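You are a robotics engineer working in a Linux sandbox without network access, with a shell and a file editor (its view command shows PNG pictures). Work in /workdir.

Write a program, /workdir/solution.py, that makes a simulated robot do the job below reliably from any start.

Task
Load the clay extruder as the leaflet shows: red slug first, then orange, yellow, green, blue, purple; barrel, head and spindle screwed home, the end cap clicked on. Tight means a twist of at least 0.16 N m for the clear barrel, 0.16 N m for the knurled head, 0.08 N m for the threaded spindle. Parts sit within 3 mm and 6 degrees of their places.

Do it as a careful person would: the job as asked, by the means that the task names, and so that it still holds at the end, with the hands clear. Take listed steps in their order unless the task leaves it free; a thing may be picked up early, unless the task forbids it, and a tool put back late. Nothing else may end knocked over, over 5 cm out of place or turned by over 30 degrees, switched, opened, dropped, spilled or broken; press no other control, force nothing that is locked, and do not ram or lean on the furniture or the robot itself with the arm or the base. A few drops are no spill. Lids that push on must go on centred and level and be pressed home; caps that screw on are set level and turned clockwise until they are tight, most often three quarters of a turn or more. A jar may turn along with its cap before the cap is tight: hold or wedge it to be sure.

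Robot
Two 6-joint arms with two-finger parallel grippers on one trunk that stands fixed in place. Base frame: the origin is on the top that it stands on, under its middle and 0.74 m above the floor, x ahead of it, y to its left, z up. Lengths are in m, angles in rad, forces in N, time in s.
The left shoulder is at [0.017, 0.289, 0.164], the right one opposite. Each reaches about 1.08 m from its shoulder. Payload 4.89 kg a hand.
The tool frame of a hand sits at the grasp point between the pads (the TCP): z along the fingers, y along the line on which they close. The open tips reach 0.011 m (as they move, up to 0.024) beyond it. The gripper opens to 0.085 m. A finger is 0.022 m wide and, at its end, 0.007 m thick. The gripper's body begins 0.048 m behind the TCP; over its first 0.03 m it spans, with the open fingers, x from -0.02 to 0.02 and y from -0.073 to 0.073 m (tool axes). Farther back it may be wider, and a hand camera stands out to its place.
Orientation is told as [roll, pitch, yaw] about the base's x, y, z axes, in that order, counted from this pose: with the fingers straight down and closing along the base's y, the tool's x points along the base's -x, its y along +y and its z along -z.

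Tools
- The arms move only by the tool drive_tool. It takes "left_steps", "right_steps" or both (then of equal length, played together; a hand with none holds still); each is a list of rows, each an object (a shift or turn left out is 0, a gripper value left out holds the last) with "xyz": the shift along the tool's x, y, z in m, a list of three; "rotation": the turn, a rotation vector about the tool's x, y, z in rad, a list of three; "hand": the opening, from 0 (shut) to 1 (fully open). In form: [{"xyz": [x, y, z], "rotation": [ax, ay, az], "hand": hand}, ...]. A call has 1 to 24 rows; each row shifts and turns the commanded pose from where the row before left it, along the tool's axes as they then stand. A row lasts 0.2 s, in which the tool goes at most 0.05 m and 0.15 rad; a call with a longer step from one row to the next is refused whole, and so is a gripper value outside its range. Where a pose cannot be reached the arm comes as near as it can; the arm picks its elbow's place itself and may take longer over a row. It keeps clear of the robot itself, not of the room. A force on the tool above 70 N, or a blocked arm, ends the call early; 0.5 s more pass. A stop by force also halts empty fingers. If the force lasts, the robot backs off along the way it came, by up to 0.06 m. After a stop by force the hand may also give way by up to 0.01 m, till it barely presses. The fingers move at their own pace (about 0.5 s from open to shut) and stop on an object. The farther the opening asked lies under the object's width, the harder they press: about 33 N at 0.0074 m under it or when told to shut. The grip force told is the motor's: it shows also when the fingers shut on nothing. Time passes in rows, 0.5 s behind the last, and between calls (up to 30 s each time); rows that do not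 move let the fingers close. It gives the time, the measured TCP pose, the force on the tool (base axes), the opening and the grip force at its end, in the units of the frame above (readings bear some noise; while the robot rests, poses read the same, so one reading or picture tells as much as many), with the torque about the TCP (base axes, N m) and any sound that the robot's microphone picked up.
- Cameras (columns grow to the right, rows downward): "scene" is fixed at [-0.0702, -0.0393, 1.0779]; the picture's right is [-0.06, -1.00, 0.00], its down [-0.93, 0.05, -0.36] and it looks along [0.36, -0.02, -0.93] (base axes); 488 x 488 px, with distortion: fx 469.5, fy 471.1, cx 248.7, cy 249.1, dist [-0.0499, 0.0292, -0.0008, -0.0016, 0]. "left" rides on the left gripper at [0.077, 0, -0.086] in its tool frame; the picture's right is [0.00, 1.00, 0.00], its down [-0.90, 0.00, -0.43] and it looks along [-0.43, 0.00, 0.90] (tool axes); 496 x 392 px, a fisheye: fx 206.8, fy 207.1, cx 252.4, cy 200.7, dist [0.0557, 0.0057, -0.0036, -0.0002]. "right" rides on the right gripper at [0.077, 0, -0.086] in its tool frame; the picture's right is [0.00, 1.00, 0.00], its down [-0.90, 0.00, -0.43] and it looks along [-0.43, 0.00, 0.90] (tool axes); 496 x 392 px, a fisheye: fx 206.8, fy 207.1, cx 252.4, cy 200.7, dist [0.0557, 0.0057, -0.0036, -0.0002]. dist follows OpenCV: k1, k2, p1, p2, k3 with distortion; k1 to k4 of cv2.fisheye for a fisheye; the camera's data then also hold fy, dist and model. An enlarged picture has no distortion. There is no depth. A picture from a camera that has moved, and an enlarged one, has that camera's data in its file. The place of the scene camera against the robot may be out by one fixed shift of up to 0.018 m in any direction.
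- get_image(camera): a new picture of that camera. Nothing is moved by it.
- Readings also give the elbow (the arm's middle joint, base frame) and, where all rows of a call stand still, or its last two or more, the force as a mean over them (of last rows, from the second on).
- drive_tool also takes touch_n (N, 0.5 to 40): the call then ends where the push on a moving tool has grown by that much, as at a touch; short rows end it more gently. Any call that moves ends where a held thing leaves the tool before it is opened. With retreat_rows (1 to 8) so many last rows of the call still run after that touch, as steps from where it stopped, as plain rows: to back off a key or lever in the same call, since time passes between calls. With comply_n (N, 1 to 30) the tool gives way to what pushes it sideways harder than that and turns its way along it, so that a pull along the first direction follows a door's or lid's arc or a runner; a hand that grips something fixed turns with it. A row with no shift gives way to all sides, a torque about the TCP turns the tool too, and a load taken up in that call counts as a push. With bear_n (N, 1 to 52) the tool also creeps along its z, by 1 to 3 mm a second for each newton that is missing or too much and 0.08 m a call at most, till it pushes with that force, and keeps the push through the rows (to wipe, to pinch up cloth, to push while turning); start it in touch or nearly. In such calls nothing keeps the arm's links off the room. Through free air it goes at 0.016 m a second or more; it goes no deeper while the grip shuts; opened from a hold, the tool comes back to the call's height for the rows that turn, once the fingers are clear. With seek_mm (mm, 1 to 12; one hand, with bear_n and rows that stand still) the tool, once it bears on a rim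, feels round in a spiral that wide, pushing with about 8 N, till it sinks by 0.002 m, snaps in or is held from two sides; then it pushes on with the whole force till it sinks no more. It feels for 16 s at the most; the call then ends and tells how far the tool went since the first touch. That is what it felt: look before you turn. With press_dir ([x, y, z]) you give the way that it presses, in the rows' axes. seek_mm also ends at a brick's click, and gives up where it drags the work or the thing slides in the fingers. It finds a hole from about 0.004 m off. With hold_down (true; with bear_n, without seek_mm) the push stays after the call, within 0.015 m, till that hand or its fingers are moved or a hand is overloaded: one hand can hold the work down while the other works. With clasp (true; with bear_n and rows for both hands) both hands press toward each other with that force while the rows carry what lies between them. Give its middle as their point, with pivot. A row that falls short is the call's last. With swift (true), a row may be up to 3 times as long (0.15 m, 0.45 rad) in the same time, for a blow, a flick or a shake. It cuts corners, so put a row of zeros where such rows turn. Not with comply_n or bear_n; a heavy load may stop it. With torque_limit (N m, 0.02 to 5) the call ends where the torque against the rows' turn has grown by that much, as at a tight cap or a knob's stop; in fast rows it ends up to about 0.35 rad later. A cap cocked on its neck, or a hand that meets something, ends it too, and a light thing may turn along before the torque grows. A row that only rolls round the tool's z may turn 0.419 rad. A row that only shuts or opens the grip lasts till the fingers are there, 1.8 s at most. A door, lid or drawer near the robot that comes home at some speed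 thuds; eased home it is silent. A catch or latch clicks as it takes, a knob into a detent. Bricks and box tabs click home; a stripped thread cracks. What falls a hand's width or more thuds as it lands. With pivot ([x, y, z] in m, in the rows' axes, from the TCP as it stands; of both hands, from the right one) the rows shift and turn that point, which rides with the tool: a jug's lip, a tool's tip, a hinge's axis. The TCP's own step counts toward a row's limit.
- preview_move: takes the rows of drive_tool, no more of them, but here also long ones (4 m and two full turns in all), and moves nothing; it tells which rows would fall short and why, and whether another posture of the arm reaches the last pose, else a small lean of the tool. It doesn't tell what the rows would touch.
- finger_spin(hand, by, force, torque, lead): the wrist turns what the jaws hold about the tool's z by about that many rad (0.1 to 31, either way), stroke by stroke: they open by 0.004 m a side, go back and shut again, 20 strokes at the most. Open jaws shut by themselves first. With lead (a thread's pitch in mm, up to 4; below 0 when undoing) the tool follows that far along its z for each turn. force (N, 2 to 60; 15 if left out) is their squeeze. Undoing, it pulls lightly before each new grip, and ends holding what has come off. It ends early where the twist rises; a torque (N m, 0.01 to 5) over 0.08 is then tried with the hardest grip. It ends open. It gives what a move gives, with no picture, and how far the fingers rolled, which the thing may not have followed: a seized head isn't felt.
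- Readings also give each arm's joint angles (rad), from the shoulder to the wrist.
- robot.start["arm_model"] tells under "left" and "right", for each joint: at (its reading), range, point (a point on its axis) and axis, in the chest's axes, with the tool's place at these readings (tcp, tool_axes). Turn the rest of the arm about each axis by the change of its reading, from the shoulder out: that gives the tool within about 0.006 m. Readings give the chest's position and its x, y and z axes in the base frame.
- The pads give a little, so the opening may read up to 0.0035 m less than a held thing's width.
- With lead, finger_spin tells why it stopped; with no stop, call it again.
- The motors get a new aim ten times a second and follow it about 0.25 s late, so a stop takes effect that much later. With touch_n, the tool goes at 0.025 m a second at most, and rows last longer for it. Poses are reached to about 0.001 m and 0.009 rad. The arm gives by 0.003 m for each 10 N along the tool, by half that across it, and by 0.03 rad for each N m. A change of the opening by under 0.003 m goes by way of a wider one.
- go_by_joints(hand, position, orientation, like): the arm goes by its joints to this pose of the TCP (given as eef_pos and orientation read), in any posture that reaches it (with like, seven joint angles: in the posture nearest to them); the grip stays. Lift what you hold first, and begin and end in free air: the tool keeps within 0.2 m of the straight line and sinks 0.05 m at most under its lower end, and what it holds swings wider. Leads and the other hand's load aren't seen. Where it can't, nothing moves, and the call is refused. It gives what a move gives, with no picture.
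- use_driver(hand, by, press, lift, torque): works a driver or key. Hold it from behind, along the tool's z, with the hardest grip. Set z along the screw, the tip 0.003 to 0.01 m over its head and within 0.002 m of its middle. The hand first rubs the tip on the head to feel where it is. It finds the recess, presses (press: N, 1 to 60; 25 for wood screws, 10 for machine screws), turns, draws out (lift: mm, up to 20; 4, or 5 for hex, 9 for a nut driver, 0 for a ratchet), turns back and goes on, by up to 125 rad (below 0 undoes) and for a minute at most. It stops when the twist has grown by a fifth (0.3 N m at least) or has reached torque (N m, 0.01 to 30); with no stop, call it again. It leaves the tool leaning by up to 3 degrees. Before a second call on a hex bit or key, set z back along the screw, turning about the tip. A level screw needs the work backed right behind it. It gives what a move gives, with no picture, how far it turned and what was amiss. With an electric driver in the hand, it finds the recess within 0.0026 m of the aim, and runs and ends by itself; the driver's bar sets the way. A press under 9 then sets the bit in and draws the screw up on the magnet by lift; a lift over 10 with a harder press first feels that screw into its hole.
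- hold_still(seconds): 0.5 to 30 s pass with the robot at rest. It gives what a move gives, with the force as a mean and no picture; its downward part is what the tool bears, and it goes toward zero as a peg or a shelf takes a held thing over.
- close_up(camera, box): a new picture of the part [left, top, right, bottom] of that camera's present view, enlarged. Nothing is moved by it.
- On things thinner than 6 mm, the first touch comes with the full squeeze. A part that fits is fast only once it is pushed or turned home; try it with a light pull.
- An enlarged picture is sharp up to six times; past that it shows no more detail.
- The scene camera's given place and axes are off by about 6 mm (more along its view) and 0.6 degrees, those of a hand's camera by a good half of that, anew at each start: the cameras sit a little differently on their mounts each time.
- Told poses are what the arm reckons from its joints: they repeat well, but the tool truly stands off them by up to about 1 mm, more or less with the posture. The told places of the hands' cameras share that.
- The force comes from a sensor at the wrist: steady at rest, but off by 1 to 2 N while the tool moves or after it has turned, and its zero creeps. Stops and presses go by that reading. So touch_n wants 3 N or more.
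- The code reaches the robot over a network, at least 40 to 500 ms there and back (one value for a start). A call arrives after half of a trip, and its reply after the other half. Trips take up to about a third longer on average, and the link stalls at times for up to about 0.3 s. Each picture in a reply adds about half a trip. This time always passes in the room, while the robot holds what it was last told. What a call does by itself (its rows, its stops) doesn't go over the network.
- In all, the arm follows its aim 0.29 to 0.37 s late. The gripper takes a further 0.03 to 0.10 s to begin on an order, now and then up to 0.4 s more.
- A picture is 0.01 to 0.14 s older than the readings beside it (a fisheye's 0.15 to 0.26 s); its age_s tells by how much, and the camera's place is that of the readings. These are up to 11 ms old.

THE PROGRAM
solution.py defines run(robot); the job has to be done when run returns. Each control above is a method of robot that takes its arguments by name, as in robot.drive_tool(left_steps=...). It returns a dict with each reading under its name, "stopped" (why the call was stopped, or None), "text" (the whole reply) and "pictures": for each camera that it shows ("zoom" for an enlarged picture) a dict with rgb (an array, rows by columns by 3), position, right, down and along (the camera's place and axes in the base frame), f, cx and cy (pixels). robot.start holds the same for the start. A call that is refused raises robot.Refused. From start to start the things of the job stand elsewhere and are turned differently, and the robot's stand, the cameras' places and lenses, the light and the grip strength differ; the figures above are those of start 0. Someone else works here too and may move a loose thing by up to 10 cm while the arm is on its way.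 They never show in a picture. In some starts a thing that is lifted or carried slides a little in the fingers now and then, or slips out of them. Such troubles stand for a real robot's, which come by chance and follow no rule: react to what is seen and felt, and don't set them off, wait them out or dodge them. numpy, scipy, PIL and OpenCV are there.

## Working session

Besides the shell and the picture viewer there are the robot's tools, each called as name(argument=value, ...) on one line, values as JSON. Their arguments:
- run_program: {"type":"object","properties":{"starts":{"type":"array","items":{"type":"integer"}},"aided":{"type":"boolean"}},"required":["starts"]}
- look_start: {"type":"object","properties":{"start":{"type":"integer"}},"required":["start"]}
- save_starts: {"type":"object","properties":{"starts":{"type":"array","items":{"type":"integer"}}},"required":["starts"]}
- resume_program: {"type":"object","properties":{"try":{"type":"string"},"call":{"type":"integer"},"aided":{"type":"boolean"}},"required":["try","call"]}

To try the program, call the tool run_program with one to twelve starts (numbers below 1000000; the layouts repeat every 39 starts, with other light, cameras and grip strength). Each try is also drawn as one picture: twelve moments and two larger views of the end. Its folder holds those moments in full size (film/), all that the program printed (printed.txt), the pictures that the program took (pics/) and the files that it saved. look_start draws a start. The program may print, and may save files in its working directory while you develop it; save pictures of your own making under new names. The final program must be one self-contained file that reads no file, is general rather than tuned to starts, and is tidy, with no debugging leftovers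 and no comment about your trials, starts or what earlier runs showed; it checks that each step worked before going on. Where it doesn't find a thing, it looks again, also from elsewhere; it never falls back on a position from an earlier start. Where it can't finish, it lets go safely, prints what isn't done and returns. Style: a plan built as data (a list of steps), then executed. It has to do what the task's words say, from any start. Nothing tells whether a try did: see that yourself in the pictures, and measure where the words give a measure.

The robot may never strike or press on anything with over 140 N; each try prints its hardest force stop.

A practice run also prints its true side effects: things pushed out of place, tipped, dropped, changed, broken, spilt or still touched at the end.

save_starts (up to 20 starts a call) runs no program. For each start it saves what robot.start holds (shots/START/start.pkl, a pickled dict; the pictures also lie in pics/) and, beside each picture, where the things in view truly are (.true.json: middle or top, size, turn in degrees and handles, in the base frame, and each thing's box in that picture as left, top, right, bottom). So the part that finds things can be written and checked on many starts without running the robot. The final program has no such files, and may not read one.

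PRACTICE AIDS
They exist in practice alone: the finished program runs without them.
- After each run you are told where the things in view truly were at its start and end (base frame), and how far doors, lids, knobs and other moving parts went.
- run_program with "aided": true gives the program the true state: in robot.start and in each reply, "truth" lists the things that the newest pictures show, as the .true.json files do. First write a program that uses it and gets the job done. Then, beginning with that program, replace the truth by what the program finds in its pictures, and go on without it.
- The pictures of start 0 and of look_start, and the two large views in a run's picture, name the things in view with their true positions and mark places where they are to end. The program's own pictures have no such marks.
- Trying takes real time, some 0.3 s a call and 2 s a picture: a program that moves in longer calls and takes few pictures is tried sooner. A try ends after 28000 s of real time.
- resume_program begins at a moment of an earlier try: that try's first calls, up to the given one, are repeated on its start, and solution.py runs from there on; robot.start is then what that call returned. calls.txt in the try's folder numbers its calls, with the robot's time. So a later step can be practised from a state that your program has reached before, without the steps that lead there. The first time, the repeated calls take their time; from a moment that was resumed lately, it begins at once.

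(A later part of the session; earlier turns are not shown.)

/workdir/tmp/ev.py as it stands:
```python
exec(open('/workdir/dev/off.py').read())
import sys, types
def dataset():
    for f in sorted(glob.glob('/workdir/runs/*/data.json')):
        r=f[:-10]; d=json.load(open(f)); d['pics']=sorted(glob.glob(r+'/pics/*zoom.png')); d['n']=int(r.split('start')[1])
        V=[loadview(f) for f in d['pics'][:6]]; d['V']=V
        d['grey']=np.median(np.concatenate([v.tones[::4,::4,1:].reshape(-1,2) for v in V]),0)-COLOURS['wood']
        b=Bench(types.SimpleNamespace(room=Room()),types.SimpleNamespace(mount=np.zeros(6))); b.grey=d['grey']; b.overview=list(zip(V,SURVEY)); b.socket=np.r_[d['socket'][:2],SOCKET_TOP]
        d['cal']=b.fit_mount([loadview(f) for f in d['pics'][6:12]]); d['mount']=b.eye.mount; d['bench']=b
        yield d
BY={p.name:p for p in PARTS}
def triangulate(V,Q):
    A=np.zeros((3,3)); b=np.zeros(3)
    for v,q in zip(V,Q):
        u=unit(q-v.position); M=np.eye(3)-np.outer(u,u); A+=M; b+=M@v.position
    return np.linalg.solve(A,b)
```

```bash
cd /workdir && cat dev/plan_test.py
```

```text
exec(open('/workdir/dev/ev.py').read())
import traceback
only=[int(a) for a in sys.argv[1:]]
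def true_pose(p,t):
    if t['tilt']<3: return Pose(np.r_[t['centre'][:2],t['foot_top_z'][0]+p.height],UP)
    return None
for d in dataset():
    if only and d['n'] not in only: continue
    rob=Mock(d['n']); f=Fitter(rob); f.park(0); b=f.bench; b.overview=d['bench'].overview; b.find_fixtures(); b.socket=d['bench'].socket; 
    for name,k,P,t1,t2 in d['looks']:
        p=BY[name]; pose=true_pose(p,t1)
        if pose is None:
            q,pose=measure(p,[loadview(d['pics'][k+j],d['mount'],d['cast']) for j in (0,1)],np.r_[np.array(P[:2]),p.height],True)
        f.finder.accept(p,pose)
    def locate(p):
        f.finder.examine(p,b.poses[p]); return b.poses[p]
    measure0=measure; measure=lambda *a:(1,None); match0=match; match=lambda p,v,near,*a,**k:(1,Pose(near,UP))
    f.finder.locate=locate; f.finder.glance=lambda p,pose,**k:(1,pose)
    f.eye.shoot=lambda t,s:types.SimpleNamespace(position=f.arm.pose[0]+f.arm.pose[1]@CAMERA_IN_TOOL)
    grip0=f.arm.grip; cur=[None]
    f.arm.grip=lambda w:grip0(w if w else 2*cur[0].radius)
    f.hand.lower=lambda face,hole:(f.arm.shift(face-f.arm.aim[1]@f.hand.held.face),0)[1]; f.arm.spin=lambda by,p,t:(f.arm.shift(f.arm.aim[0]-0.006*UP),(18.5,True))[1]
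    f.click_on=f.seat; f.hand.feel=lambda:None
    log=[]; sd=f.hand.set_down
    def set_down():
        log.append('%s(lean %d'%(cur[0].name,np.degrees(f.hand.lean))); p0=f.arm.aim[0]; sd(); log[-1]+=' -> %.2f %.2f, tool %d)'%(*b.poses[cur[0]].face[:2],np.degrees(np.arccos(min(1,-f.arm.aim[1][2,2]))))
    f.hand.set_down=set_down
    t=time.time()
    pk=f.hand.pick
    def pick(p): cur[0]=p; return pk(p)
    f.hand.pick=pick
    for s in make_plan()[4:]:
        cur[0]=s.part
        if s is LEAFLET[0]: log.append('|')
        if not f.attempt(s): log.append('!!'+str(s)); break
    print(d['n'],b.socket[:2],'sim',round(rob.t),'cpu',round(time.time()-t),log,flush=True); measure=measure0; match=match0
```

run_program(starts=[65,83,85,64], aided=true)

```text
start 65: the program ran to its end; ended at 775 s after 468 calls; force stops 0; side effects: none; picture: runs/039_start65/film.png
truly, at the start (base frame, m): brass die middle [0.326, 0.221, 0.006], turned -94.0 degrees; seal ring middle [0.439, 0.189, 0.004], turned -179.0 degrees; red clay slug middle [0.287, 0.047, 0.006], turned 105.0 degrees; orange clay slug middle [0.193, 0.094, 0.006], turned -153.0 degrees; yellow clay slug middle [0.251, 0.001, 0.006], turned 0.0 degrees; green clay slug middle [0.13, -0.069, 0.006], turned 32.0 degrees; blue clay slug middle [0.414, -0.408, 0.006], turned -140.0 degrees; purple clay slug middle [0.468, -0.238, 0.006], turned 93.0 degrees; white piston middle [0.376, 0.193, 0.008], turned 109.0 degrees; hand wheel middle [0.426, -0.338, 0.006], turned 109.0 degrees; clear barrel middle [0.089, 0.039, 0.056], turned 59.0 degrees; knurled head middle [0.394, 0.083, 0.011], turned 14.0 degrees; threaded spindle middle [0.401, -0.219, 0.058], turned -111.0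 degrees; teal end cap middle [0.398, -0.026, 0.008], turned -116.0 degrees; extruder leaflet middle [0.617, -0.063, 0.133], turned -93.0 degrees; drilled pine block middle [0.401, -0.219, 0.018], turned -111.0 degrees
truly, at the end (base frame, m): 
refetch the head: the head is no longer where it was
refetch the seal ring: no way to grip the seal ring
refetch the seal ring: no way to grip the seal ring
refetch the seal ring: no way to grip the seal ring

start 83: the program ran to its end; ended at 722 s after 425 calls; force stops 0; side effects: none; picture: runs/039_start83/film.png
truly, at the start (base frame, m): brass die middle [0.083, -0.144, 0.006], turned -101.0 degrees; seal ring middle [0.093, -0.065, 0.004], turned 29.0 degrees; red clay slug middle [0.185, -0.083, 0.006], turned 17.0 degrees; orange clay slug middle [0.079, -0.267, 0.006], turned 104.0 degrees; yellow clay slug middle [0.304, -0.392, 0.006], turned -175.0 degrees; green clay slug middle [0.147, -0.021, 0.006], turned 165.0 degrees; blue clay slug middle [0.105, -0.197, 0.006], turned 82.0 degrees; purple clay slug middle [0.097, 0.018, 0.006], turned -88.0 degrees; white piston middle [0.258, 0.123, 0.008], turned 4.0 degrees; hand wheel middle [0.378, -0.344, 0.006], turned 164.0 degrees; clear barrel middle [0.16, 0.145, 0.056], turned 67.0 degrees; knurled head middle [0.359, 0.028, 0.011], turned 112.0 degrees; threaded spindle middle [0.373, -0.149, 0.058], turned -79.0 degrees; teal end cap middle [0.233, 0.203, 0.008], turned 0.0 degrees; extruder leaflet middle [0.526, -0.088, 0.133], turned -90.0 degrees; drilled pine block middle [0.373, -0.149, 0.018], turned -79.0 degrees
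truly, at the end (base frame, m): 
refetch the seal ring: no way to grip the seal ring
refetch the seal ring: no way to grip the seal ring
refetch the seal ring: no way to grip the seal ring

start 85: the program ran to its end; ended at 907 s after 551 calls; force stops 0; side effects: none; picture: runs/039_start85/film.png
truly, at the start (base frame, m): brass die middle [0.274, 0.267, 0.006], turned 80.0 degrees; seal ring middle [0.405, -0.061, 0.004], turned -31.0 degrees; red clay slug middle [0.348, -0.123, 0.006], turned 62.0 degrees; orange clay slug middle [0.213, -0.046, 0.01], turned -82.0 degrees; yellow clay slug middle [0.22, -0.412, 0.006], turned 88.0 degrees; green clay slug middle [0.129, -0.228, 0.006], turned 127.0 degrees; blue clay slug middle [0.347, 0.044, 0.006], turned 73.0 degrees; purple clay slug middle [0.281, -0.103, 0.014], turned -82.0 degrees; white piston middle [0.295, 0.044, 0.008], turned 135.0 degrees; hand wheel middle [0.359, -0.278, 0.006], turned 80.0 degrees; clear barrel middle [0.057, 0.189, 0.056], turned -57.0 degrees; knurled head middle [0.405, 0.217, 0.011], turned 116.0 degrees; threaded spindle middle [0.354, -0.184, 0.058], turned -83.0 degrees; teal end cap middle [0.335, 0.155, 0.008], turned -176.0 degrees; extruder leaflet middle [0.553, -0.033, 0.133], turned -87.0 degrees; drilled pine block middle [0.354, -0.184, 0.018], turned -83.0 degrees
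truly, at the end (base frame, m): 
refetch the head: the head is no longer where it was
refetch the head: the head is no longer where it was
refetch the head: the head is no longer where it was
refetch the end cap: no place to set the end cap down

start 64: the program ran to its end; ended at 860 s after 522 calls; force stops 0; side effects: none; picture: runs/039_start64/film.png
truly, at the start (base frame, m): brass die middle [0.309, 0.218, 0.006], turned 120.0 degrees; seal ring middle [0.223, -0.087, 0.004], turned -85.0 degrees; red clay slug middle [0.354, -0.299, 0.006], turned 148.0 degrees; orange clay slug middle [0.184, -0.379, 0.006], turned 45.0 degrees; yellow clay slug middle [0.159, -0.082, 0.006], turned -121.0 degrees; green clay slug middle [0.227, -0.011, 0.006], turned -151.0 degrees; blue clay slug middle [0.363, 0.083, 0.006], turned -156.0 degrees; purple clay slug middle [0.298, -0.198, 0.012], turned -169.0 degrees; white piston middle [0.45, -0.084, 0.008], turned 177.0 degrees; hand wheel middle [0.424, -0.278, 0.006], turned 73.0 degrees; clear barrel middle [0.359, 0.145, 0.056], turned 51.0 degrees; knurled head middle [0.084, 0.188, 0.011], turned -25.0 degrees; threaded spindle middle [0.427, -0.165, 0.058], turned -116.0 degrees; teal end cap middle [0.224, 0.083, 0.008], turned 47.0 degrees; extruder leaflet middle [0.614, 0.081, 0.133], turned -92.0 degrees; drilled pine block middle [0.427, -0.165, 0.018], turned -116.0 degrees
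truly, at the end (base frame, m): brass die middle [0.309, 0.218, 0.006], turned 120.0 degrees; seal ring middle [0.504, 0.219, 0.004], turned -86.0 degrees; red clay slug middle [0.354, -0.299, 0.006], turned 148.0 degrees; orange clay slug middle [0.184, -0.379, 0.006], turned 45.0 degrees; yellow clay slug middle [0.159, -0.082, 0.006], turned -121.0 degrees; green clay slug middle [0.227, -0.011, 0.006], turned -151.0 degrees; blue clay slug middle [0.363, 0.083, 0.006], turned -156.0 degrees; purple clay slug middle [0.298, -0.198, 0.012], turned -169.0 degrees; white piston middle [0.459, 0.1, 0.008], turned -85.0 degrees; hand wheel middle [0.46, -0.341, 0.006], turned 161.0 degrees; clear barrel middle [0.359, 0.145, 0.056], turned 51.0 degrees; threaded spindle middle [0.427, -0.165, 0.058], turned -116.0 degrees; teal end cap middle [0.339, -0.416, 0.009], turned 48.0 degrees; extruder leaflet middle [0.614, 0.081, 0.133], turned -92.0 degrees; drilled pine block middle [0.427, -0.165, 0.018], turned -116.0 degrees; gear cover middle [0.28, 0.38, 0.013], turned -90.0 degrees
refetch the end cap: no place to set the end cap down
refetch the end cap: no place to set the end cap down
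refetch the end cap: no place to set the end cap down
refetch the hand wheel: the fingers missed the hand wheel
refetch the seal ring: no way to grip the seal ring
refetch the seal ring: no way to grip the seal ring
refetch the seal ring: no way to grip the seal ring
```

```bash
cd /workdir && for s in 65 83; do echo == $s; sed -n '/DONE find the spindle/,$p' runs/039_start$s/log.txt | grep -v "call [0-9]* drive_tool\|lowered\|inhand" | cut -c1-175; done
```

```text
== 65
  98.7 DONE find the spindle call 56 cpu 27
 105.7   examine head pic 19 q 0.88 [0.3935 0.0836 0.0219] err [-0.5  0.7 -0.1] tilt 0/0 z [0.0, 0.022]
 109.3   glance head pic 20 q 0.94 moved [-0.  -0.1 -0.1] before err [-0.5  0.6  0. ] tilt 0/0 z [0.0, 0.022] | after err [-0.5  0.5  0.1] til
 117.4   picked head call 71 square True held [ 0.0004 -0.      0.0057] lean -0.002 op 0.0384 F [-0.3, 0.2, -1.3]
 129.2    MOVED knurled head [0.394, 0.083, 0.011] -> [0.418, -0.458, 0.019] 90
 129.2 DROPPED head [ 0.32 -0.46  0.  ] lean -1.2 ([0.418, -0.458, 0.019], 90)
 139.6   examine head pic 23 q 0.19 [ 0.3376 -0.488   0.0035] err [-80.4 -19.7 -19.3] tilt 69/90 z [-0.006, 0.043]
 160.4   examine head pic 27 q 0.63 [ 0.4095 -0.4648  0.0178] err [-0.8  1.1 -1.2] tilt 89/90 z [-0.006, 0.043]
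 164.3   glance head pic 28 q 0.29 moved [-0.7 -1.2  0.4] before err [-0.8  1.1 -1.2] tilt 89/90 z [-0.006, 0.043] | after err [ 0.7  0.8 -1. ] til
 164.3 PRINT refetch the head: the head is no longer where it was
 179.7   examine head pic 31 q 0.59 [ 0.4103 -0.4656  0.0189] err [-0.   0.3 -0.1] tilt 89/90 z [-0.006, 0.043]
 207.4   examine head pic 35 q 0.52 [ 0.2455 -0.3157  0.0063] err [-183.4  142.3  -11.3] tilt 97/90 z [-0.006, 0.043]
 258.4   examine head pic 43 q 0.35 [ 0.3171 -0.3341 -0.0018] err [-100.9  134.9  -19.9] tilt 94/90 z [-0.006, 0.043]
 267.0   examine head pic 45 q 0.36 [ 0.3379 -0.3116 -0.0138] err [-91.1 146.4 -32.8] tilt 90/90 z [-0.006, 0.043]
 279.9   examine head pic 47 q 0.24 [-0.0564 -0.0965  0.0518] err [-485.4  361.4   34.3] tilt 97/90 z [-0.006, 0.043]
 352.8   examine head pic 54 q 0.08 [-0.056  -0.2114  0.0403] err [-484.8  248.7   21.3] tilt 89/90 z [-0.006, 0.043]
 364.2   examine head pic 56 q 0.38 [ 0.3172 -0.1873 -0.0023] err [-100.8  281.7  -21.5] tilt 89/90 z [-0.006, 0.043]
 411.7   examine head pic 64 q 0.12 [ 0.0838 -0.3742  0.0257] err [-325.4   77.3    6.3] tilt 87/90 z [-0.006, 0.043]
 425.4   examine head pic 66 q 0.32 [ 0.2793 -0.0591  0.0238] err [-148.8  398.9    0.4] tilt 66/90 z [-0.006, 0.043]
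 438.1   glance head pic 67 q 0.52 moved [ 0.1 -0.1  0.1] before err [-0.   0.3 -0.1] tilt 89/90 z [-0.006, 0.043] | after err [ 0.   0.6 -0.1] til
 448.0   picked head call 237 square False held [-0.0059  0.      0.0077] lean -0.785 op 0.0392 F [0.7, -0.8, -1.4]
 462.2   set down call 242 [ 0.3375 -0.4989  0.0594]
 469.6   examine head pic 69 q 0.90 [ 0.3601 -0.4605  0.0216] err [ 0.1  0.7 -0.4] tilt 1/0 z [0.0, 0.022]
 473.0   glance head pic 70 q 0.91 moved [ 0.4 -0.1 -0.1] before err [0.1 0.5 0. ] tilt 0/0 z [0.0, 0.022] | after err [0.3 0.1 0.1] tilt 0
 479.7   picked head call 256 square True held [-0.     -0.      0.0052] lean 0.000 op 0.0384 F [0.0, 0.7, -1.0]
 488.8   set down call 262 [ 0.3594 -0.46    0.0771]
 488.8 DONE refetch the head call 262 cpu 191
 496.7   examine end cap pic 73 q 0.89 [ 0.398  -0.0254  0.0137] err [ 0.1  0.6 -1.8] tilt 0/0 z [0.0, 0.015]
 500.2   glance end cap pic 74 q 0.84 moved [0.8 0.4 0. ] before err [ 0.   0.6 -0.5] tilt 0/0 z [0.0, 0.015] | after err [ 0.8  0.2 -0.5] til
 507.7   picked end cap call 277 square True held [-0.0002  0.      0.0142] lean 0.004 op 0.0176 F [0.6, 0.5, -0.3]
 520.5    MOVED teal end cap [0.398, -0.026, 0.008] -> [0.444, -0.174, 0.008] 0
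 520.5 DROPPED end cap [ 0.44 -0.12  0.  ] lean -1.0 ([0.444, -0.174, 0.008], 0)
 529.1   examine end cap pic 77 q 0.00 [ 0.4322 -0.1189  0.0452] err [-19.3  55.2  37.1] tilt 89/0 z [0.0, 0.015]
 541.0   examine end cap pic 80 q 0.87 [ 0.4444 -0.1741  0.0135] err [ 0.3 -0.1 -2. ] tilt 0/0 z [0.0, 0.015]
 545.3   glance end cap pic 81 q 0.79 moved [0.7 0.1 0. ] before err [ 0.4 -0.1 -0.5] tilt 0/0 z [0.0, 0.015] | after err [-0.3 -0.2 -0.5] til
 551.8   picked end cap call 308 square True held [-0.0003  0.      0.014 ] lean 0.002 op 0.0176 F [-0.3, -0.3, 0.3]
 561.4   set down call 314 [ 0.4396 -0.1403  0.0786]
 561.4 DONE refetch the end cap call 314 cpu 198
 568.0   examine hand wheel pic 84 q 0.79 [ 0.4265 -0.3374  0.0108] err [ 0.5  0.7 -1.2] tilt 0/0 z [0.0, 0.012]
 571.5   glance hand wheel pic 85 q 0.79 moved [ 0.3 -0.   0.1] before err [0.5 0.6 0. ] tilt 0/0 z [0.0, 0.012] | after err [ 0.2  0.7 -0.1] til
 578.7   picked hand wheel call 328 square True held [0.0003 0.     0.0121] lean 0.000 op 0.054 F [-0.1, -0.5, -1.3]
 588.0    MOVED hand wheel [0.426, -0.338, 0.006] -> [0.253, 0.148, 0.006] 0
 588.0 DROPPED hand wheel [0.42 0.12 0.  ] lean 1.0 ([0.253, 0.148, 0.006], 0)
 596.2   examine hand wheel pic 88 q 0.03 [0.4248 0.1319 0.0485] err [165.8 -16.   42.5] tilt 90/0 z [0.0, 0.012]
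 609.8   examine hand wheel pic 91 q 0.81 [0.2533 0.1484 0.0112] err [ 0.2  0.5 -0.8] tilt 0/0 z [0.0, 0.012]
 613.3   glance hand wheel pic 92 q 0.80 moved [ 0.6 -0.1  0.1] before err [0.3 0.4 0. ] tilt 0/0 z [0.0, 0.012] | after err [-0.3  0.8 -0.1] til
 622.4   picked hand wheel call 360 square True held [0.0002 0.     0.0128] lean 0.002 op 0.0528 F [0.2, -0.4, -1.0]
 632.2   set down call 366 [0.1802 0.1997 0.0751]
 632.2 DONE refetch the hand wheel call 366 cpu 205
 639.1   examine seal ring pic 95 q 0.81 [0.4385 0.1898 0.009 ] err [-0.5  0.8  1. ] tilt 0/0 z [0.0, 0.008]
 642.5   glance seal ring pic 96 q 0.82 moved [-0.1 -0.3 -0.1] before err [-0.5  0.8  0. ] tilt 0/0 z [0.0, 0.008] | after err [-0.7  0.6  0.1] til
 649.6   picked seal ring call 380 square True held [ 0.0004 -0.      0.0182] lean 0.000 op 0.028 F [0.0, 0.2, -0.4]
 663.6    MOVED seal ring [0.439, 0.189, 0.004] -> [0.516, 0.133, 0.004] 0
 663.6 DROPPED seal ring [0.44 0.12 0.  ] lean 1.0 ([0.516, 0.133, 0.004], 0)
 672.0   examine seal ring pic 99 q 0.02 [ 0.462   0.1141 -0.0001] err [-57.9 -18.2  -4.1] tilt 90/0 z [0.0, 0.008]
 684.5   examine seal ring pic 102 q 0.81 [0.5157 0.1334 0.0094] err [-0.2  0.4  1.4] tilt 0/0 z [0.0, 0.008]
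 685.8 PRINT refetch the seal ring: no way to grip the seal ring
 693.5   examine seal ring pic 104 q 0.83 [0.5158 0.1334 0.009 ] err [-0.2  0.4  1. ] tilt 0/0 z [0.0, 0.008]
 694.8 PRINT refetch the seal ring: no way to grip the seal ring
 702.5   examine seal ring pic 106 q 0.83 [0.5157 0.1335 0.0094] err [-0.2  0.5  1.4] tilt 0/0 z [0.0, 0.008]
 703.7 PRINT refetch the seal ring: no way to grip the seal ring
 704.9 FAILED refetch the seal ring call 419 cpu 212
 711.0   examine piston pic 108 q 0.88 [0.3756 0.1928 0.0151] err [-0.5 -0.2  0.1] tilt 0/0 z [0.0, 0.016]
 714.5   glance piston pic 109 q 0.81 moved [0.2 0.3 0. ] before err [-0.4 -0.2  0. ] tilt 0/0 z [0.0, 0.016] | after err [-0.1 -0.3 -0. ] til
 721.0   picked piston call 433 square True held [-0.0007 -0.      0.019 ] lean 0.000 op 0.0216 F [0.5, 0.0, -0.7]
 728.1    MOVED white piston [0.376, 0.193, 0.008] -> [0.478, 0.15, 0.008] 180
 728.1 DROPPED piston [0.42 0.12 0.  ] lean 1.0 ([0.478, 0.15, 0.008], 180)
 736.5   examine piston pic 112 q 0.02 [ 0.4009  0.1093 -0.0036] err [-70.1 -40.8 -11.5] tilt 90/180 z [0.0, 0.016]
 748.8   examine piston pic 115 q 0.88 [0.4784 0.1504 0.0149] err [ 0.4  0.4 -0.1] tilt 0/180 z [0.0, 0.016]
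 759.3   glance piston pic 116 q 0.84 moved [0.2 0.1 0. ] before err [0.4 0.4 0. ] tilt 0/180 z [0.0, 0.016] | after err [ 0.3  0.6 -0. ] til
 766.0   picked piston call 462 square True held [ 0.0007 -0.      0.0192] lean -0.002 op 0.0216 F [0.4, -0.3, -1.0]
 775.4   set down call 468 [0.4607 0.1598 0.0842]
 775.4 DONE refetch the piston call 468 cpu 218
== 83
 105.0 DONE find the spindle call 56 cpu 24
 112.8   examine head pic 19 q 0.89 [0.3582 0.0282 0.0222] err [-0.7  0.3  0.2] tilt 0/0 z [0.0, 0.022]
 117.2   glance head pic 20 q 0.92 moved [ 0.1 -0.2 -0.1] before err [-0.8  0.2  0. ] tilt 0/0 z [0.0, 0.022] | after err [-0.8 -0.   0.1] til
 128.2   picked head call 73 square True held [-0.0004  0.      0.0064] lean 0.000 op 0.0384 F [-0.2, 0.4, -0.7]
 141.0    MOVED knurled head [0.359, 0.028, 0.011] -> [0.416, -0.496, 0.011] 180
 141.0 DROPPED head [ 0.44 -0.46  0.  ] lean -1.2 ([0.416, -0.496, 0.011], 180)
 151.2   examine head pic 23 q 0.09 [ 0.4398 -0.4592  0.0154] err [18.6 27.1  3.5] tilt 85/180 z [0.0, 0.022]
 165.1   examine head pic 26 q 0.74 [ 0.4161 -0.4962  0.0026] err [ 0.2 -0.3  2.6] tilt 179/180 z [0.0, 0.022]
 171.5   glance head pic 27 q 0.51 moved [ 1.   0.6 -1.1] before err [ 0.1 -0.2  0. ] tilt 180/180 z [0.0, 0.022] | after err [-0.9 -1.5  0.1] til
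 180.3   picked head call 104 square False held [ 0.0093 -0.      0.0249] lean 2.355 op 0.0372 F [1.1, -0.3, -1.5]
 195.0   set down call 110 [ 0.419  -0.4979  0.0697]
 208.9   examine head pic 30 q 0.63 [ 0.4253 -0.4375  0.0192] err [-0.8  0.5  0.1] tilt 89/90 z [-0.008, 0.045]
 220.7   glance head pic 31 q 0.62 moved [0.2 0.9 0.1] before err [-0.8  0.5  0.1] tilt 89/90 z [-0.008, 0.045] | after err [-1.7  0.3  0.1] til
 228.9   picked head call 128 square False held [-0.0104  0.      0.0098] lean -1.050 op 0.0389 F [-0.3, -0.4, -1.0]
 247.7   set down call 135 [ 0.4111 -0.4054  0.0685]
 255.0   examine head pic 33 q 0.89 [ 0.4206 -0.4395  0.0226] err [0.5 0.5 0.6] tilt 0/0 z [0.0, 0.022]
 258.9   glance head pic 34 q 0.93 moved [ 0.3  0.1 -0.1] before err [0.6 0.5 0. ] tilt 0/0 z [0.0, 0.022] | after err [0.7 0.8 0.1] tilt 0
 266.8   picked head call 149 square True held [-0.0001  0.      0.0057] lean 0.002 op 0.0372 F [-0.4, 0.0, -0.7]
 276.7   set down call 155 [ 0.42   -0.4396  0.0774]
 276.7 DONE refetch the head call 155 cpu 41
 288.7   examine end cap pic 37 q 0.88 [0.233  0.2036 0.0133] err [ 0.1  0.6 -2.2] tilt 0/0 z [0.0, 0.015]
 293.8   glance end cap pic 38 q 0.79 moved [0.4 0.1 0. ] before err [ 0.   0.6 -0.5] tilt 0/0 z [0.0, 0.015] | after err [ 0.   1.  -0.5] til
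 302.0   picked end cap call 172 square True held [ 0.     -0.      0.0143] lean -0.004 op 0.018 F [-0.6, 0.1, 1.0]
 317.6    MOVED teal end cap [0.233, 0.203, 0.008] -> [0.376, 0.22, 0.008] 0
 317.6 DROPPED end cap [0.34 0.16 0.  ] lean 1.0 ([0.376, 0.22, 0.008], 0)
 326.8   examine end cap pic 41 q 0.00 [0.3607 0.1611 0.0429] err [-22.8 -58.9  34.8] tilt 89/0 z [0.0, 0.015]
 340.9   examine end cap pic 44 q 0.88 [0.3758 0.2195 0.0132] err [-0.1 -0.5 -2.3] tilt 0/0 z [0.0, 0.015]
 347.7   glance end cap pic 45 q 0.83 moved [0.6 0.1 0. ] before err [-0.2 -0.5 -0.5] tilt 0/0 z [0.0, 0.015] | after err [ 0.  -1.1 -0.5] til
 354.9   picked end cap call 202 square True held [-0.0006 -0.      0.015 ] lean 0.002 op 0.0175 F [-0.7, 0.1, -0.3]
 365.6   set down call 209 [0.3802 0.219  0.0802]
 365.6 DONE refetch the end cap call 209 cpu 48
 376.9   examine hand wheel pic 48 q 0.78 [ 0.3783 -0.3437  0.0107] err [ 0.3  0.3 -1.3] tilt 0/0 z [0.0, 0.012]
 380.9   glance hand wheel pic 49 q 0.80 moved [0.4 0.  0.1] before err [0.3 0.3 0. ] tilt 0/0 z [0.0, 0.012] | after err [ 0.   0.  -0.1] til
 391.7   picked hand wheel call 228 square True held [0.0004 0.     0.0129] lean 0.000 op 0.0535 F [-0.7, -0.6, -0.4]
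 402.8    MOVED hand wheel [0.378, -0.344, 0.006] -> [0.418, 0.207, 0.006] 180
 402.8    MOVED teal end cap [0.38, 0.221, 0.008] -> [0.378, 0.221, 0.008] 0
 402.8 DROPPED hand wheel [0.36 0.14 0.  ] lean -1.2 ([0.418, 0.207, 0.006], 180)
 412.3   examine hand wheel pic 52 q 0.04 [0.3833 0.14   0.0392] err [-40.6 -65.8  33.3] tilt 90/180 z [0.0, 0.012]
 427.0   examine hand wheel pic 55 q 0.80 [0.4179 0.2079 0.0107] err [-0.   0.9 -1.3] tilt 0/180 z [0.0, 0.012]
 435.2   glance hand wheel pic 56 q 0.80 moved [-0.1  0.3  0.1] before err [-0.1  0.9  0. ] tilt 0/180 z [0.0, 0.012] | after err [ 0.3  0.9 -0.1] til
 446.1   picked hand wheel call 261 square True held [ 0.0002 -0.      0.0126] lean -0.002 op 0.0528 F [-0.1, 0.1, -0.6]
 456.2   set down call 267 [0.3601 0.16   0.0746]
 456.2 DONE refetch the hand wheel call 267 cpu 55
 469.1   examine seal ring pic 59 q 0.76 [ 0.0927 -0.0655  0.0083] 
 479.1   glance seal ring pic 60 q 0.84 moved [-0.1  0.6 -0.1] before  | after 
 488.8   picked seal ring call 287 square False held [-0.0008  0.      0.0182] lean 0.173 op 0.0283 F [1.1, 0.6, -1.1]
 497.4   set down call 291 [ 0.1303 -0.1003  0.0752]
 503.9   examine seal ring pic 62 q 0.78 [ 0.1193 -0.1     0.0083] 
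 508.3   glance seal ring pic 63 q 0.83 moved [ 0.1  0.1 -0.1] before  | after 
 516.4   picked seal ring call 306 square True held [ 0.0001 -0.      0.0178] lean -0.005 op 0.0283 F [-0.6, 0.6, -0.3]
 524.8 DROPPED seal ring [ 0.36 -0.26  0.  ] lean 1.3 None
 534.5   examine seal ring pic 66 q 0.04 [ 0.3634 -0.2739  0.0268] 
 554.0   examine seal ring pic 69 q 0.69 [ 0.4151 -0.2209  0.0132] 
 558.4 PRINT refetch the seal ring: no way to grip the seal ring
 579.6   examine seal ring pic 71 q 0.72 [ 0.4197 -0.2274  0.0132] 
 584.1 PRINT refetch the seal ring: no way to grip the seal ring
 603.4   examine seal ring pic 73 q 0.66 [ 0.4197 -0.2271  0.0125] 
 607.4 PRINT refetch the seal ring: no way to grip the seal ring
 611.4 FAILED refetch the seal ring call 354 cpu 74
 619.3   examine piston pic 75 q 0.88 [0.258  0.1236 0.0149] 
 624.0   glance piston pic 76 q 0.80 moved [-0.1  0.1  0. ] before  | after 
 633.2   picked piston call 370 square True held [0.0003 0.     0.0186] lean -0.002 op 0.0216 F [-0.1, 0.7, -0.8]
 644.0 DROPPED piston [ 0.34 -0.46  0.  ] lean 1.0 None
 653.3   examine piston pic 79 q 0.08 [ 0.3481 -0.4724  0.0116] 
 666.7   examine piston pic 82 q 0.67 [ 0.3321 -0.3937  0.0107] 
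 673.9   glance piston pic 83 q 0.61 moved [-0.3 -0.1  0. ] before  | after 
 682.0   picked piston call 401 square False held [ 0.0047 -0.      0.0201] lean 1.569 op 0.0216 F [1.1, 0.0, -0.4]
 692.0   set down call 405 [ 0.3463 -0.51    0.0535]
 700.0   examine piston pic 85 q 0.87 [ 0.3598 -0.4661  0.0148] 
 703.7   glance piston pic 86 q 0.79 moved [-0.1  0.1  0. ] before  | after 
 710.9   picked piston call 419 square True held [-0.      0.      0.0197] lean -0.007 op 0.0216 F [-0.4, 0.6, 0.2]
 721.8   set down call 425 [ 0.3592 -0.4591  0.0843]
 721.8 DONE refetch the piston call 425 cpu 84
```

```bash
cd /workdir && for s in 85 64; do echo == $s; sed -n '/DONE find the spindle/,$p' runs/039_start$s/log.txt | grep -v "call [0-9]* drive_tool\|lowered\|inhand" | cut -c1-165; done
```

```text
== 85
  97.4 DONE find the spindle call 56 cpu 25
 105.6   examine head pic 19 q 0.87 [0.4053 0.2177 0.0231] err [0.2 0.8 1.1] tilt 0/0 z [0.0, 0.022]
 109.2   glance head pic 20 q 0.93 moved [-0.2  0.1 -0.1] before err [0.3 0.7 0. ] tilt 0/0 z [0.0, 0.022] | after err [0.4 0.5 0.1] tilt 0
 118.5   picked head call 72 square True held [-0.0003 -0.      0.0058] lean 0.003 op 0.0388 F [-0.3, 0.2, -0.4]
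 133.9    MOVED knurled head [0.405, 0.217, 0.011] -> [0.413, -0.499, 0.011] 180
 133.9 DROPPED head [ 0.44 -0.46  0.  ] lean -1.2 ([0.413, -0.499, 0.011], 180)
 143.2   examine head pic 23 q 0.09 [ 0.4464 -0.4687  0.0684] err [34.1 19.3 56.9] tilt 86/180 z [0.0, 0.022]
 156.0   examine head pic 26 q 0.76 [ 0.4135 -0.499   0.003 ] err [ 0.5 -0.2  3. ] tilt 179/180 z [0.0, 0.022]
 161.4   glance head pic 27 q 0.56 moved [ 0.9  0.4 -1. ] before err [ 0.5 -0.   0. ] tilt 180/180 z [0.0, 0.022] | after err [-0.3 -1.2  0.1] til
 169.8   picked head call 102 square False held [ 0.0097 -0.      0.0247] lean 2.357 op 0.0372 F [0.2, -0.2, -1.1]
 184.6   set down call 108 [ 0.4003 -0.4974  0.0677]
 197.5   examine head pic 30 q 0.61 [ 0.3945 -0.438   0.0197] err [ 0.5 -0.   0.7] tilt 89/90 z [-0.006, 0.043]
 201.2   glance head pic 31 q 0.40 moved [ 2.4  0.4 -2.4] before err [ 0.5 -0.   0.7] tilt 89/90 z [-0.006, 0.043] | after err [0.9 3.4 0.7] tilt 8
 201.2 PRINT refetch the head: the head is no longer where it was
 218.6   examine head pic 34 q 0.67 [ 0.3946 -0.438   0.0195] err [ 0.7 -0.   0.5] tilt 89/90 z [-0.006, 0.043]
 222.6   glance head pic 35 q 0.40 moved [ 2.   0.2 -2.1] before err [ 0.7 -0.   0.5] tilt 89/90 z [-0.006, 0.043] | after err [1.  2.9 0.6] tilt 8
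 222.6 PRINT refetch the head: the head is no longer where it was
 240.4   examine head pic 38 q 0.66 [ 0.3945 -0.4382  0.0192] err [ 0.6 -0.2  0.1] tilt 89/90 z [-0.006, 0.043]
 244.4   glance head pic 39 q 0.33 moved [ 1.4  0.3 -1.5] before err [ 0.6 -0.2  0.1] tilt 89/90 z [-0.006, 0.043] | after err [0.9 1.9 0.2] tilt 8
 244.4 PRINT refetch the head: the head is no longer where it was
 248.4 FAILED refetch the head call 153 cpu 46
 258.1   examine end cap pic 41 q 0.88 [0.335  0.1554 0.0138] err [ 0.   0.4 -1.7] tilt 0/0 z [0.0, 0.015]
 261.7   glance end cap pic 42 q 0.81 moved [0.2 0.3 0. ] before err [ 0.   0.4 -0.5] tilt 0/0 z [0.0, 0.015] | after err [ 0.3  0.7 -0.5] til
 269.2   picked end cap call 170 square True held [-0.0002 -0.      0.0137] lean 0.002 op 0.0175 F [-0.5, 0.1, -0.5]
 285.9    MOVED teal end cap [0.335, 0.155, 0.008] -> [0.391, -0.422, 0.008] 180
 285.9 DROPPED end cap [ 0.44 -0.36  0.  ] lean -1.2 ([0.391, -0.422, 0.008], 180)
 294.8   examine end cap pic 45 q 0.00 [ 0.4476 -0.3654  0.0359] err [64.1 56.5 27.9] tilt 89/180 z [0.0, 0.015]
 339.5   examine end cap pic 54 q 0.84 [ 0.391  -0.4223  0.0018] err [ 0.3 -0.3  1.3] tilt 178/180 z [0.0, 0.015]
 346.0   glance end cap pic 55 q 0.75 moved [ 0.2 -0.4  0.1] before err [ 0.  -0.3 -0.5] tilt 180/180 z [0.0, 0.015] | after err [ 0.4 -0.5 -0.5] til
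 353.6   picked end cap call 222 square False held [-0.0079  0.      0.0269] lean -2.618 op 0.0179 F [0.6, 0.1, -0.7]
 370.2   set down call 227 [ 0.4    -0.3408  0.067 ]
 383.0   examine end cap pic 58 q 0.70 [ 0.4048 -0.3864  0.0085] err [0.9 1.1 0.2] tilt 95/90 z [-0.001, 0.019]
 387.5   glance end cap pic 59 q 0.75 moved [-0.7 -0.2 -0.2] before err [0.9 1.1 0.2] tilt 95/90 z [-0.001, 0.019] | after err [0.7 0.4 0.2] tilt 9
 397.3   picked end cap call 247 square False held [-0.0066 -0.      0.0173] lean -1.310 op 0.0179 F [0.1, -0.2, -0.1]
 397.3 PRINT refetch the end cap: no place to set the end cap down
 453.6   examine end cap pic 62 q 0.71 [ 0.4044 -0.3853  0.0104] err [0.6 1.2 0.8] tilt 84/87 z [-0.003, 0.021]
 456.8   glance end cap pic 63 q 0.84 moved [ 1.2  0.  -0.5] before err [0.6 1.2 0.8] tilt 84/87 z [-0.003, 0.021] | after err [ 0.5 -0.2  0.7] til
 466.2   picked end cap call 282 square False held [0.0035 0.     0.0168] lean 1.045 op 0.0179 F [0.2, -0.1, -0.9]
 478.9   set down call 286 [ 0.4245 -0.3825  0.0582]
 485.7   examine end cap pic 65 q 0.89 [ 0.3995 -0.3442  0.0137] err [ 0.5 -0.1 -1.8] tilt 0/0 z [0.0, 0.015]
 489.1   glance end cap pic 66 q 0.83 moved [0.4 0.2 0. ] before err [ 0.5 -0.2 -0.5] tilt 0/0 z [0.0, 0.015] | after err [ 0.2  0.2 -0.5] til
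 495.8   picked end cap call 300 square True held [-0.0001 -0.      0.0143] lean 0.003 op 0.0175 F [-0.3, -0.3, -1.0]
 505.2   set down call 306 [ 0.3996 -0.3392  0.0789]
 505.2 DONE refetch the end cap call 306 cpu 74
 510.8   examine hand wheel pic 69 q 0.79 [ 0.3594 -0.2778  0.0115] err [ 0.3  0.3 -0.5] tilt 0/0 z [0.0, 0.012]
 515.0   glance hand wheel pic 70 q 0.78 moved [0.4 0.4 0. ] before err [0.4 0.2 0. ] tilt 0/0 z [0.0, 0.012] | after err [ 0.4  0.8 -0. ] til
 522.5   picked hand wheel call 320 square True held [-0.0005 -0.      0.0127] lean 0.004 op 0.054 F [-0.2, 0.5, -1.3]
 536.0    MOVED hand wheel [0.359, -0.278, 0.006] -> [-0.003, 0.121, 0.026] 90
 536.0 DROPPED hand wheel [0.34 0.16 0.  ] lean -1.2 ([-0.003, 0.121, 0.026], 90)
 544.9   examine hand wheel pic 73 q 0.01 [0.3308 0.1766 0.028 ] err [327.9  56.6   2. ] tilt 90/90 z [-0.008, 0.059]
 608.0   examine hand wheel pic 82 q 0.41 [ 0.2363 -0.0507  0.0135] err [ 233.3 -171.7  -12.5] tilt 89/90 z [-0.008, 0.059]
 618.3   examine hand wheel pic 84 q 0.08 [ 0.2253 -0.1927  0.0651] err [ 228.1 -317.2   34.2] tilt 35/90 z [-0.008, 0.059]
 627.5   examine hand wheel pic 86 q 0.35 [ 0.2868 -0.3068  0.0086] err [ 284.2 -427.8  -19.3] tilt 71/90 z [-0.008, 0.059]
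 673.8   examine hand wheel pic 94 q 0.43 [ 0.2244 -0.0458  0.0072] err [ 233.4 -166.8  -18.7] tilt 90/90 z [-0.008, 0.059]
 693.9   examine hand wheel pic 96 q 0.71 [0.0001 0.1168 0.0269] err [0.4 1.1 0.9] tilt 90/90 z [-0.008, 0.059]
 706.8   glance hand wheel pic 97 q 0.57 moved [0.1 1.1 0.2] before err [0.4 1.1 0.9] tilt 89/90 z [-0.008, 0.059] | after err [-0.5  0.4  0.9] til
 715.9   picked hand wheel call 419 square False held [0.0009 0.     0.0128] lean -0.789 op 0.054 F [0.3, -0.2, -0.5]
 734.7   set down call 427 [0.1601 0.0437 0.0576]
 742.1   examine hand wheel pic 99 q 0.75 [ 0.1603 -0.0015  0.0114] err [ 0.3  0.6 -0.6] tilt 0/180 z [0.0, 0.012]
 745.3   glance hand wheel pic 100 q 0.75 moved [0.3 0.1 0.1] before err [0.3 0.5 0. ] tilt 0/180 z [0.0, 0.012] | after err [ 0.2  0.9 -0.1] til
 753.7   picked hand wheel call 442 square True held [-0.0004  0.      0.0123] lean -0.001 op 0.0536 F [-0.4, -0.3, -1.0]
 763.0   set down call 448 [0.1594 0.     0.0742]
 763.0 DONE refetch the hand wheel call 448 cpu 133
 769.8   examine seal ring pic 103 q 0.83 [ 0.405  -0.0601  0.0093] err [-0.   0.9  1.3] tilt 0/0 z [0.0, 0.008]
 775.1   glance seal ring pic 104 q 0.82 moved [-0.1 -0.2 -0.1] before err [0.  0.9 0. ] tilt 0/0 z [0.0, 0.008] | after err [-0.   0.7  0.1] til
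 784.4   picked seal ring call 464 square True held [-0.0005  0.      0.0181] lean 0.000 op 0.0289 F [0.4, 0.3, -0.5]
 791.3    MOVED seal ring [0.405, -0.061, 0.004] -> [0.251, 0.239, 0.004] 180
 791.3 DROPPED seal ring [0.34 0.18 0.  ] lean 1.0 ([0.251, 0.239, 0.004], 180)
 799.6   examine seal ring pic 107 q 0.02 [0.3317 0.2006 0.0586] err [ 76.7 -37.8  54.5] tilt 87/180 z [0.0, 0.008]
 812.4   examine seal ring pic 110 q 0.79 [0.2509 0.2399 0.0093] err [-0.2  0.9  1.3] tilt 0/180 z [0.0, 0.008]
 818.5   glance seal ring pic 111 q 0.84 moved [-0.  -0.2 -0.1] before err [-0.1  0.9  0. ] tilt 0/180 z [0.0, 0.008] | after err [0.1 0.8 0.1] tilt 0
 827.6   picked seal ring call 494 square True held [ 0.0001 -0.      0.0174] lean -0.001 op 0.0289 F [0.0, 0.3, -0.3]
 837.5   set down call 500 [0.2198 0.2403 0.0752]
 837.5 DONE refetch the seal ring call 500 cpu 140
 844.4   examine piston pic 114 q 0.90 [0.2956 0.0445 0.0153] 
 847.8   glance piston pic 115 q 0.86 moved [-0.2  0.2  0. ] before  | after 
 855.5   picked piston call 515 square True held [-0.0004  0.      0.0193] lean 0.002 op 0.0217 F [0.0, -0.5, -0.3]
 863.7 DROPPED piston [0.34 0.16 0.  ] lean 1.0 None
 872.1   examine piston pic 118 q 0.02 [0.3345 0.1805 0.0538] 
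 884.4   examine piston pic 121 q 0.87 [0.2862 0.2412 0.0158] 
 888.5   glance piston pic 122 q 0.81 moved [-0.3  0.3  0. ] before  | after 
 897.0   picked piston call 545 square True held [-0.0003 -0.      0.0192] lean 0.002 op 0.0217 F [0.2, 0.0, -0.5]
 906.8   set down call 551 [0.3201 0.2202 0.0841]
 906.8 DONE refetch the piston call 551 cpu 147
== 64
 148.1 DONE find the spindle call 86 cpu 36
 156.7   examine head pic 28 q 0.82 [0.0839 0.1886 0.0227] err [-0.1  0.6  0.7] tilt 0/0 z [0.0, 0.022]
 160.4   glance head pic 29 q 0.85 moved [-0.6  0.2 -0. ] before err [-0.1  0.6  0. ] tilt 0/0 z [0.0, 0.022] | after err [-0.5  1.2  0. ] til
 168.9   picked head call 101 square True held [-0.0001 -0.      0.0057] lean -0.003 op 0.0388 F [0.1, -0.1, -0.9]
 182.9    MOVED knurled head [0.084, 0.188, 0.011] -> [0.419, -0.496, 0.011] 180
 182.9 DROPPED head [ 0.44 -0.46  0.  ] lean -1.2 ([0.419, -0.496, 0.011], 180)
 192.1   examine head pic 32 q 0.12 [ 0.4108 -0.4837  0.0171] err [ 2.  16.4  5.5] tilt 87/180 z [0.0, 0.022]
 205.0   examine head pic 35 q 0.70 [ 0.4195 -0.4969  0.0039] err [ 0.6 -0.9  3.9] tilt 179/180 z [0.0, 0.022]
 210.8   glance head pic 36 q 0.54 moved [-0.5  0.1  0.3] before err [ 0.5 -0.9  0. ] tilt 180/180 z [0.0, 0.022] | after err [ 0.6 -0.3  0.2] til
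 219.3   picked head call 133 square False held [0.0094 0.     0.025 ] lean 2.355 op 0.0388 F [-0.7, 1.3, -1.1]
 232.7   set down call 138 [ 0.4196 -0.4979  0.0664]
 246.3   examine head pic 39 q 0.63 [ 0.4231 -0.4384  0.0204] err [ 0.1 -0.4  1.3] tilt 89/90 z [-0.008, 0.045]
 249.4   glance head pic 40 q 0.62 moved [ 1.1  0.2 -0.7] before err [ 0.1 -0.4  1.3] tilt 89/90 z [-0.008, 0.045] | after err [0.4 0.9 1.4] tilt 8
 257.2   picked head call 156 square False held [ 0.0096 -0.      0.0099] lean 1.048 op 0.0388 F [-0.6, -0.4, -1.3]
 269.1   set down call 160 [ 0.4605 -0.4165  0.0592]
 275.9   examine head pic 42 q 0.88 [ 0.4182 -0.4409  0.0235] err [0.3 0.1 1.5] tilt 0/0 z [0.0, 0.022]
 279.4   glance head pic 43 q 0.92 moved [-0.5  0.1 -0.1] before err [0.2 0.1 0. ] tilt 0/0 z [0.0, 0.022] | after err [0.6 0.2 0.1] tilt 0
 289.9   picked head call 177 square True held [-0.0003  0.      0.0058] lean 0.002 op 0.0388 F [-0.7, -0.4, -1.6]
 300.0   set down call 184 [ 0.4192 -0.4394  0.0775]
 300.0 DONE refetch the head call 184 cpu 51
 308.2   examine end cap pic 46 q 0.90 [0.2246 0.0833 0.014 ] err [ 0.6  0.4 -1.5] tilt 0/0 z [0.0, 0.015]
 311.8   glance end cap pic 47 q 0.84 moved [0.2 0.1 0. ] before err [ 0.6  0.3 -0.5] tilt 0/0 z [0.0, 0.015] | after err [ 0.5  0.6 -0.5] til
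 319.5   picked end cap call 199 square True held [-0.0001  0.      0.0139] lean -0.004 op 0.0181 F [-0.5, -0.2, -0.8]
 327.8    MOVED teal end cap [0.224, 0.083, 0.008] -> [0.329, -0.424, 0.008] 180
 327.8 DROPPED end cap [ 0.32 -0.46  0.  ] lean 1.0 ([0.329, -0.424, 0.008], 180)
 336.0   examine end cap pic 50 q 0.00 [ 0.3061 -0.491  -0.0016] err [-22.9 -59.5  -9.9] tilt 87/180 z [0.0, 0.015]
 343.2    MOVED knurled head [0.418, -0.441, 0.061] -> [0.419, -0.44, 0.011] 0
 349.6   examine end cap pic 53 q 0.84 [ 0.3292 -0.4235  0.0028] err [0.3 0.4 2.3] tilt 179/180 z [0.0, 0.015]
 354.6   glance end cap pic 54 q 0.80 moved [-0.1  0.1 -0.2] before err [ 0.2  0.5 -0.5] tilt 180/180 z [0.0, 0.015] | after err [ 0.4  0.4 -0.5] til
 363.1   picked end cap call 229 square False held [-0.0097 -0.      0.0258] lean -2.358 op 0.0181 F [-0.6, -0.9, 0.1]
 377.5   set down call 235 [ 0.357  -0.4364  0.074 ]
 389.2   examine end cap pic 57 q 0.69 [ 0.3376 -0.4153  0.0083] err [ 1.1 -1.3  0.5] tilt 99/87 z [-0.004, 0.022]
 393.7   glance end cap pic 58 q 0.62 moved [-0.6  0.3 -0. ] before err [ 1.1 -1.3  0.5] tilt 99/87 z [-0.004, 0.022] | after err [ 0.4 -1.1  0.5] til
 400.5   picked end cap call 252 square False held [-0.0107  0.      0.0206] lean -1.569 op 0.0181 F [0.1, -0.6, 0.3]
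 400.5 PRINT refetch the end cap: no place to set the end cap down
 455.7   examine end cap pic 61 q 0.65 [ 0.3399 -0.4173  0.0098] err [ 1.3 -0.5 -0.1] tilt 83/87 z [-0.004, 0.022]
 460.1   glance end cap pic 62 q 0.83 moved [-0.9  0.  -0.1] before err [ 1.3 -0.5 -0.1] tilt 83/87 z [-0.004, 0.022] | after err [ 2.  -1.1 -0.1] til
 468.1   picked end cap call 284 square False held [0.01   0.     0.0178] lean 1.573 op 0.0181 F [-0.2, 0.5, -0.3]
 468.1 PRINT refetch the end cap: no place to set the end cap down
 519.9   examine end cap pic 65 q 0.71 [ 0.3387 -0.4165  0.0101] err [ 2.2 -1.5  0.2] tilt 83/87 z [-0.004, 0.022]
 524.4   glance end cap pic 66 q 0.83 moved [-0.1  0.1  0. ] before err [ 2.2 -1.5  0.2] tilt 83/87 z [-0.004, 0.022] | after err [ 2.3 -1.5  0.2] til
 532.0   picked end cap call 316 square False held [ 0.0111 -0.      0.0182] lean 1.570 op 0.0181 F [0.3, -0.2, -1.7]
 532.0 PRINT refetch the end cap: no place to set the end cap down
 572.0 FAILED refetch the end cap call 330 cpu 77
 589.6   examine hand wheel pic 70 q 0.76 [ 0.4243 -0.2781  0.0116] err [ 0.4 -0.1 -0.4] tilt 0/0 z [0.0, 0.012]
 594.2   glance hand wheel pic 71 q 0.74 moved [-0.3  0.3  0. ] before err [ 0.3 -0.1  0. ] tilt 0/0 z [0.0, 0.012] | after err [ 0.8 -0.2 -0. ] til
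 601.7   picked hand wheel call 351 square True held [ 0.0007 -0.      0.0121] lean -0.002 op 0.0536 F [0.4, 1.2, -1.2]
 613.6    MOVED hand wheel [0.424, -0.278, 0.006] -> [0.468, -0.304, 0.006] 0
 613.6 DROPPED hand wheel [ 0.44 -0.34  0.  ] lean -1.2 ([0.468, -0.304, 0.006], 0)
 622.9   examine hand wheel pic 74 q 0.12 [ 0.4543 -0.3188  0.0143] err [-12.9 -20.7   8.1] tilt 88/0 z [0.0, 0.012]
 636.7   examine hand wheel pic 77 q 0.79 [ 0.4681 -0.3038  0.0124] err [0.3 0.1 0.4] tilt 1/0 z [0.0, 0.012]
 640.1   glance hand wheel pic 78 q 0.79 moved [-0.3 -0.   0. ] before err [0.1 0.2 0. ] tilt 0/0 z [0.0, 0.012] | after err [-0.1  0.4 -0. ] til
 646.4 PRINT refetch the hand wheel: the fingers missed the hand wheel
 653.3    MOVED hand wheel [0.468, -0.304, 0.006] -> [0.553, -0.279, 0.006] 0
 656.2   examine hand wheel pic 80 q 0.05 [ 0.4687 -0.3011  0.0672] err [-78.3 -22.   60.8] tilt 86/0 z [0.0, 0.012]
 670.6   examine hand wheel pic 83 q 0.79 [ 0.553  -0.279   0.0127] err [ 0.1 -0.   0.7] tilt 1/0 z [0.0, 0.012]
 675.1   glance hand wheel pic 84 q 0.77 moved [-0.1 -0.2  0. ] before err [-0.  0.  0.] tilt 0/0 z [0.0, 0.012] | after err [ 0.1  0.2 -0. ] til
 682.6   picked hand wheel call 406 square True held [-0.0003 -0.      0.0121] lean -0.005 op 0.054 F [1.5, -0.2, -1.7]
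 692.5   set down call 412 [ 0.4597 -0.3411  0.0742]
 692.5 DONE refetch the hand wheel call 412 cpu 94
 700.2   examine seal ring pic 87 q 0.82 [ 0.2234 -0.0868  0.0097] err [0.4 0.1 1.7] tilt 0/0 z [0.0, 0.008]
 703.6   glance seal ring pic 88 q 0.82 moved [-0.4  0.  -0.1] before err [0.4 0.2 0. ] tilt 0/0 z [0.0, 0.008] | after err [0.  0.3 0.1] tilt 0
 711.9   picked seal ring call 427 square True held [0.0007 0.     0.0182] lean -0.002 op 0.0288 F [1.1, -0.1, -0.5]
 720.4    MOVED seal ring [0.223, -0.087, 0.004] -> [0.504, 0.219, 0.004] 0
 720.4 DROPPED seal ring [0.44 0.18 0.  ] lean 1.0 ([0.504, 0.219, 0.004], 0)
 731.7   examine seal ring pic 91 q 0.03 [0.4496 0.189  0.0223] err [-50.4 -30.   18.3] tilt 89/0 z [0.0, 0.008]
 749.2   examine seal ring pic 94 q 0.80 [0.5037 0.2187 0.0102] err [-0.2 -0.3  2.2] tilt 0/0 z [0.0, 0.008]
 750.5 PRINT refetch the seal ring: no way to grip the seal ring
 766.7   examine seal ring pic 96 q 0.81 [0.5039 0.2189 0.0097] err [-0.1 -0.1  1.7] tilt 0/0 z [0.0, 0.008]
 768.0 PRINT refetch the seal ring: no way to grip the seal ring
 784.1   examine seal ring pic 98 q 0.81 [0.5038 0.2189 0.0102] err [-0.1 -0.1  2.2] tilt 0/0 z [0.0, 0.008]
 785.5 PRINT refetch the seal ring: no way to grip the seal ring
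 789.5 FAILED refetch the seal ring call 472 cpu 101
 796.7   examine piston pic 100 q 0.89 [ 0.4499 -0.0839  0.015 ] err [-0.1  0.1 -0. ] tilt 0/0 z [0.0, 0.016]
 801.2   glance piston pic 101 q 0.86 moved [-0.5 -0.1  0. ] before err [-0.1  0.1  0. ] tilt 0/0 z [0.0, 0.016] | after err [ 0.4  0.2 -0. ] til
 808.9   picked piston call 487 square True held [0.0001 0.     0.0189] lean 0.002 op 0.0216 F [-0.2, -0.2, -1.2]
 816.3    MOVED white piston [0.45, -0.084, 0.008] -> [0.473, 0.1, 0.008] 180
 816.3 DROPPED piston [0.44 0.12 0.  ] lean -1.2 ([0.473, 0.1, 0.008], 180)
 825.1   examine piston pic 104 q 0.06 [0.452  0.1121 0.0231] err [-15.8   7.4  15.2] tilt 90/180 z [0.0, 0.016]
 837.6   examine piston pic 107 q 0.90 [0.4729 0.1005 0.016 ] err [-0.1  0.6  1. ] tilt 0/180 z [0.0, 0.016]
 842.7   glance piston pic 108 q 0.85 moved [-0.8 -0.1  0. ] before err [-0.1  0.5  0. ] tilt 0/180 z [0.0, 0.016] | after err [ 0.6  0.8 -0. ] til
 850.5   picked piston call 516 square True held [-0.      0.      0.0195] lean 0.002 op 0.0216 F [-0.1, 0.0, -1.1]
 860.0   set down call 522 [0.4603 0.1001 0.0844]
 860.0 DONE refetch the piston call 522 cpu 108
```

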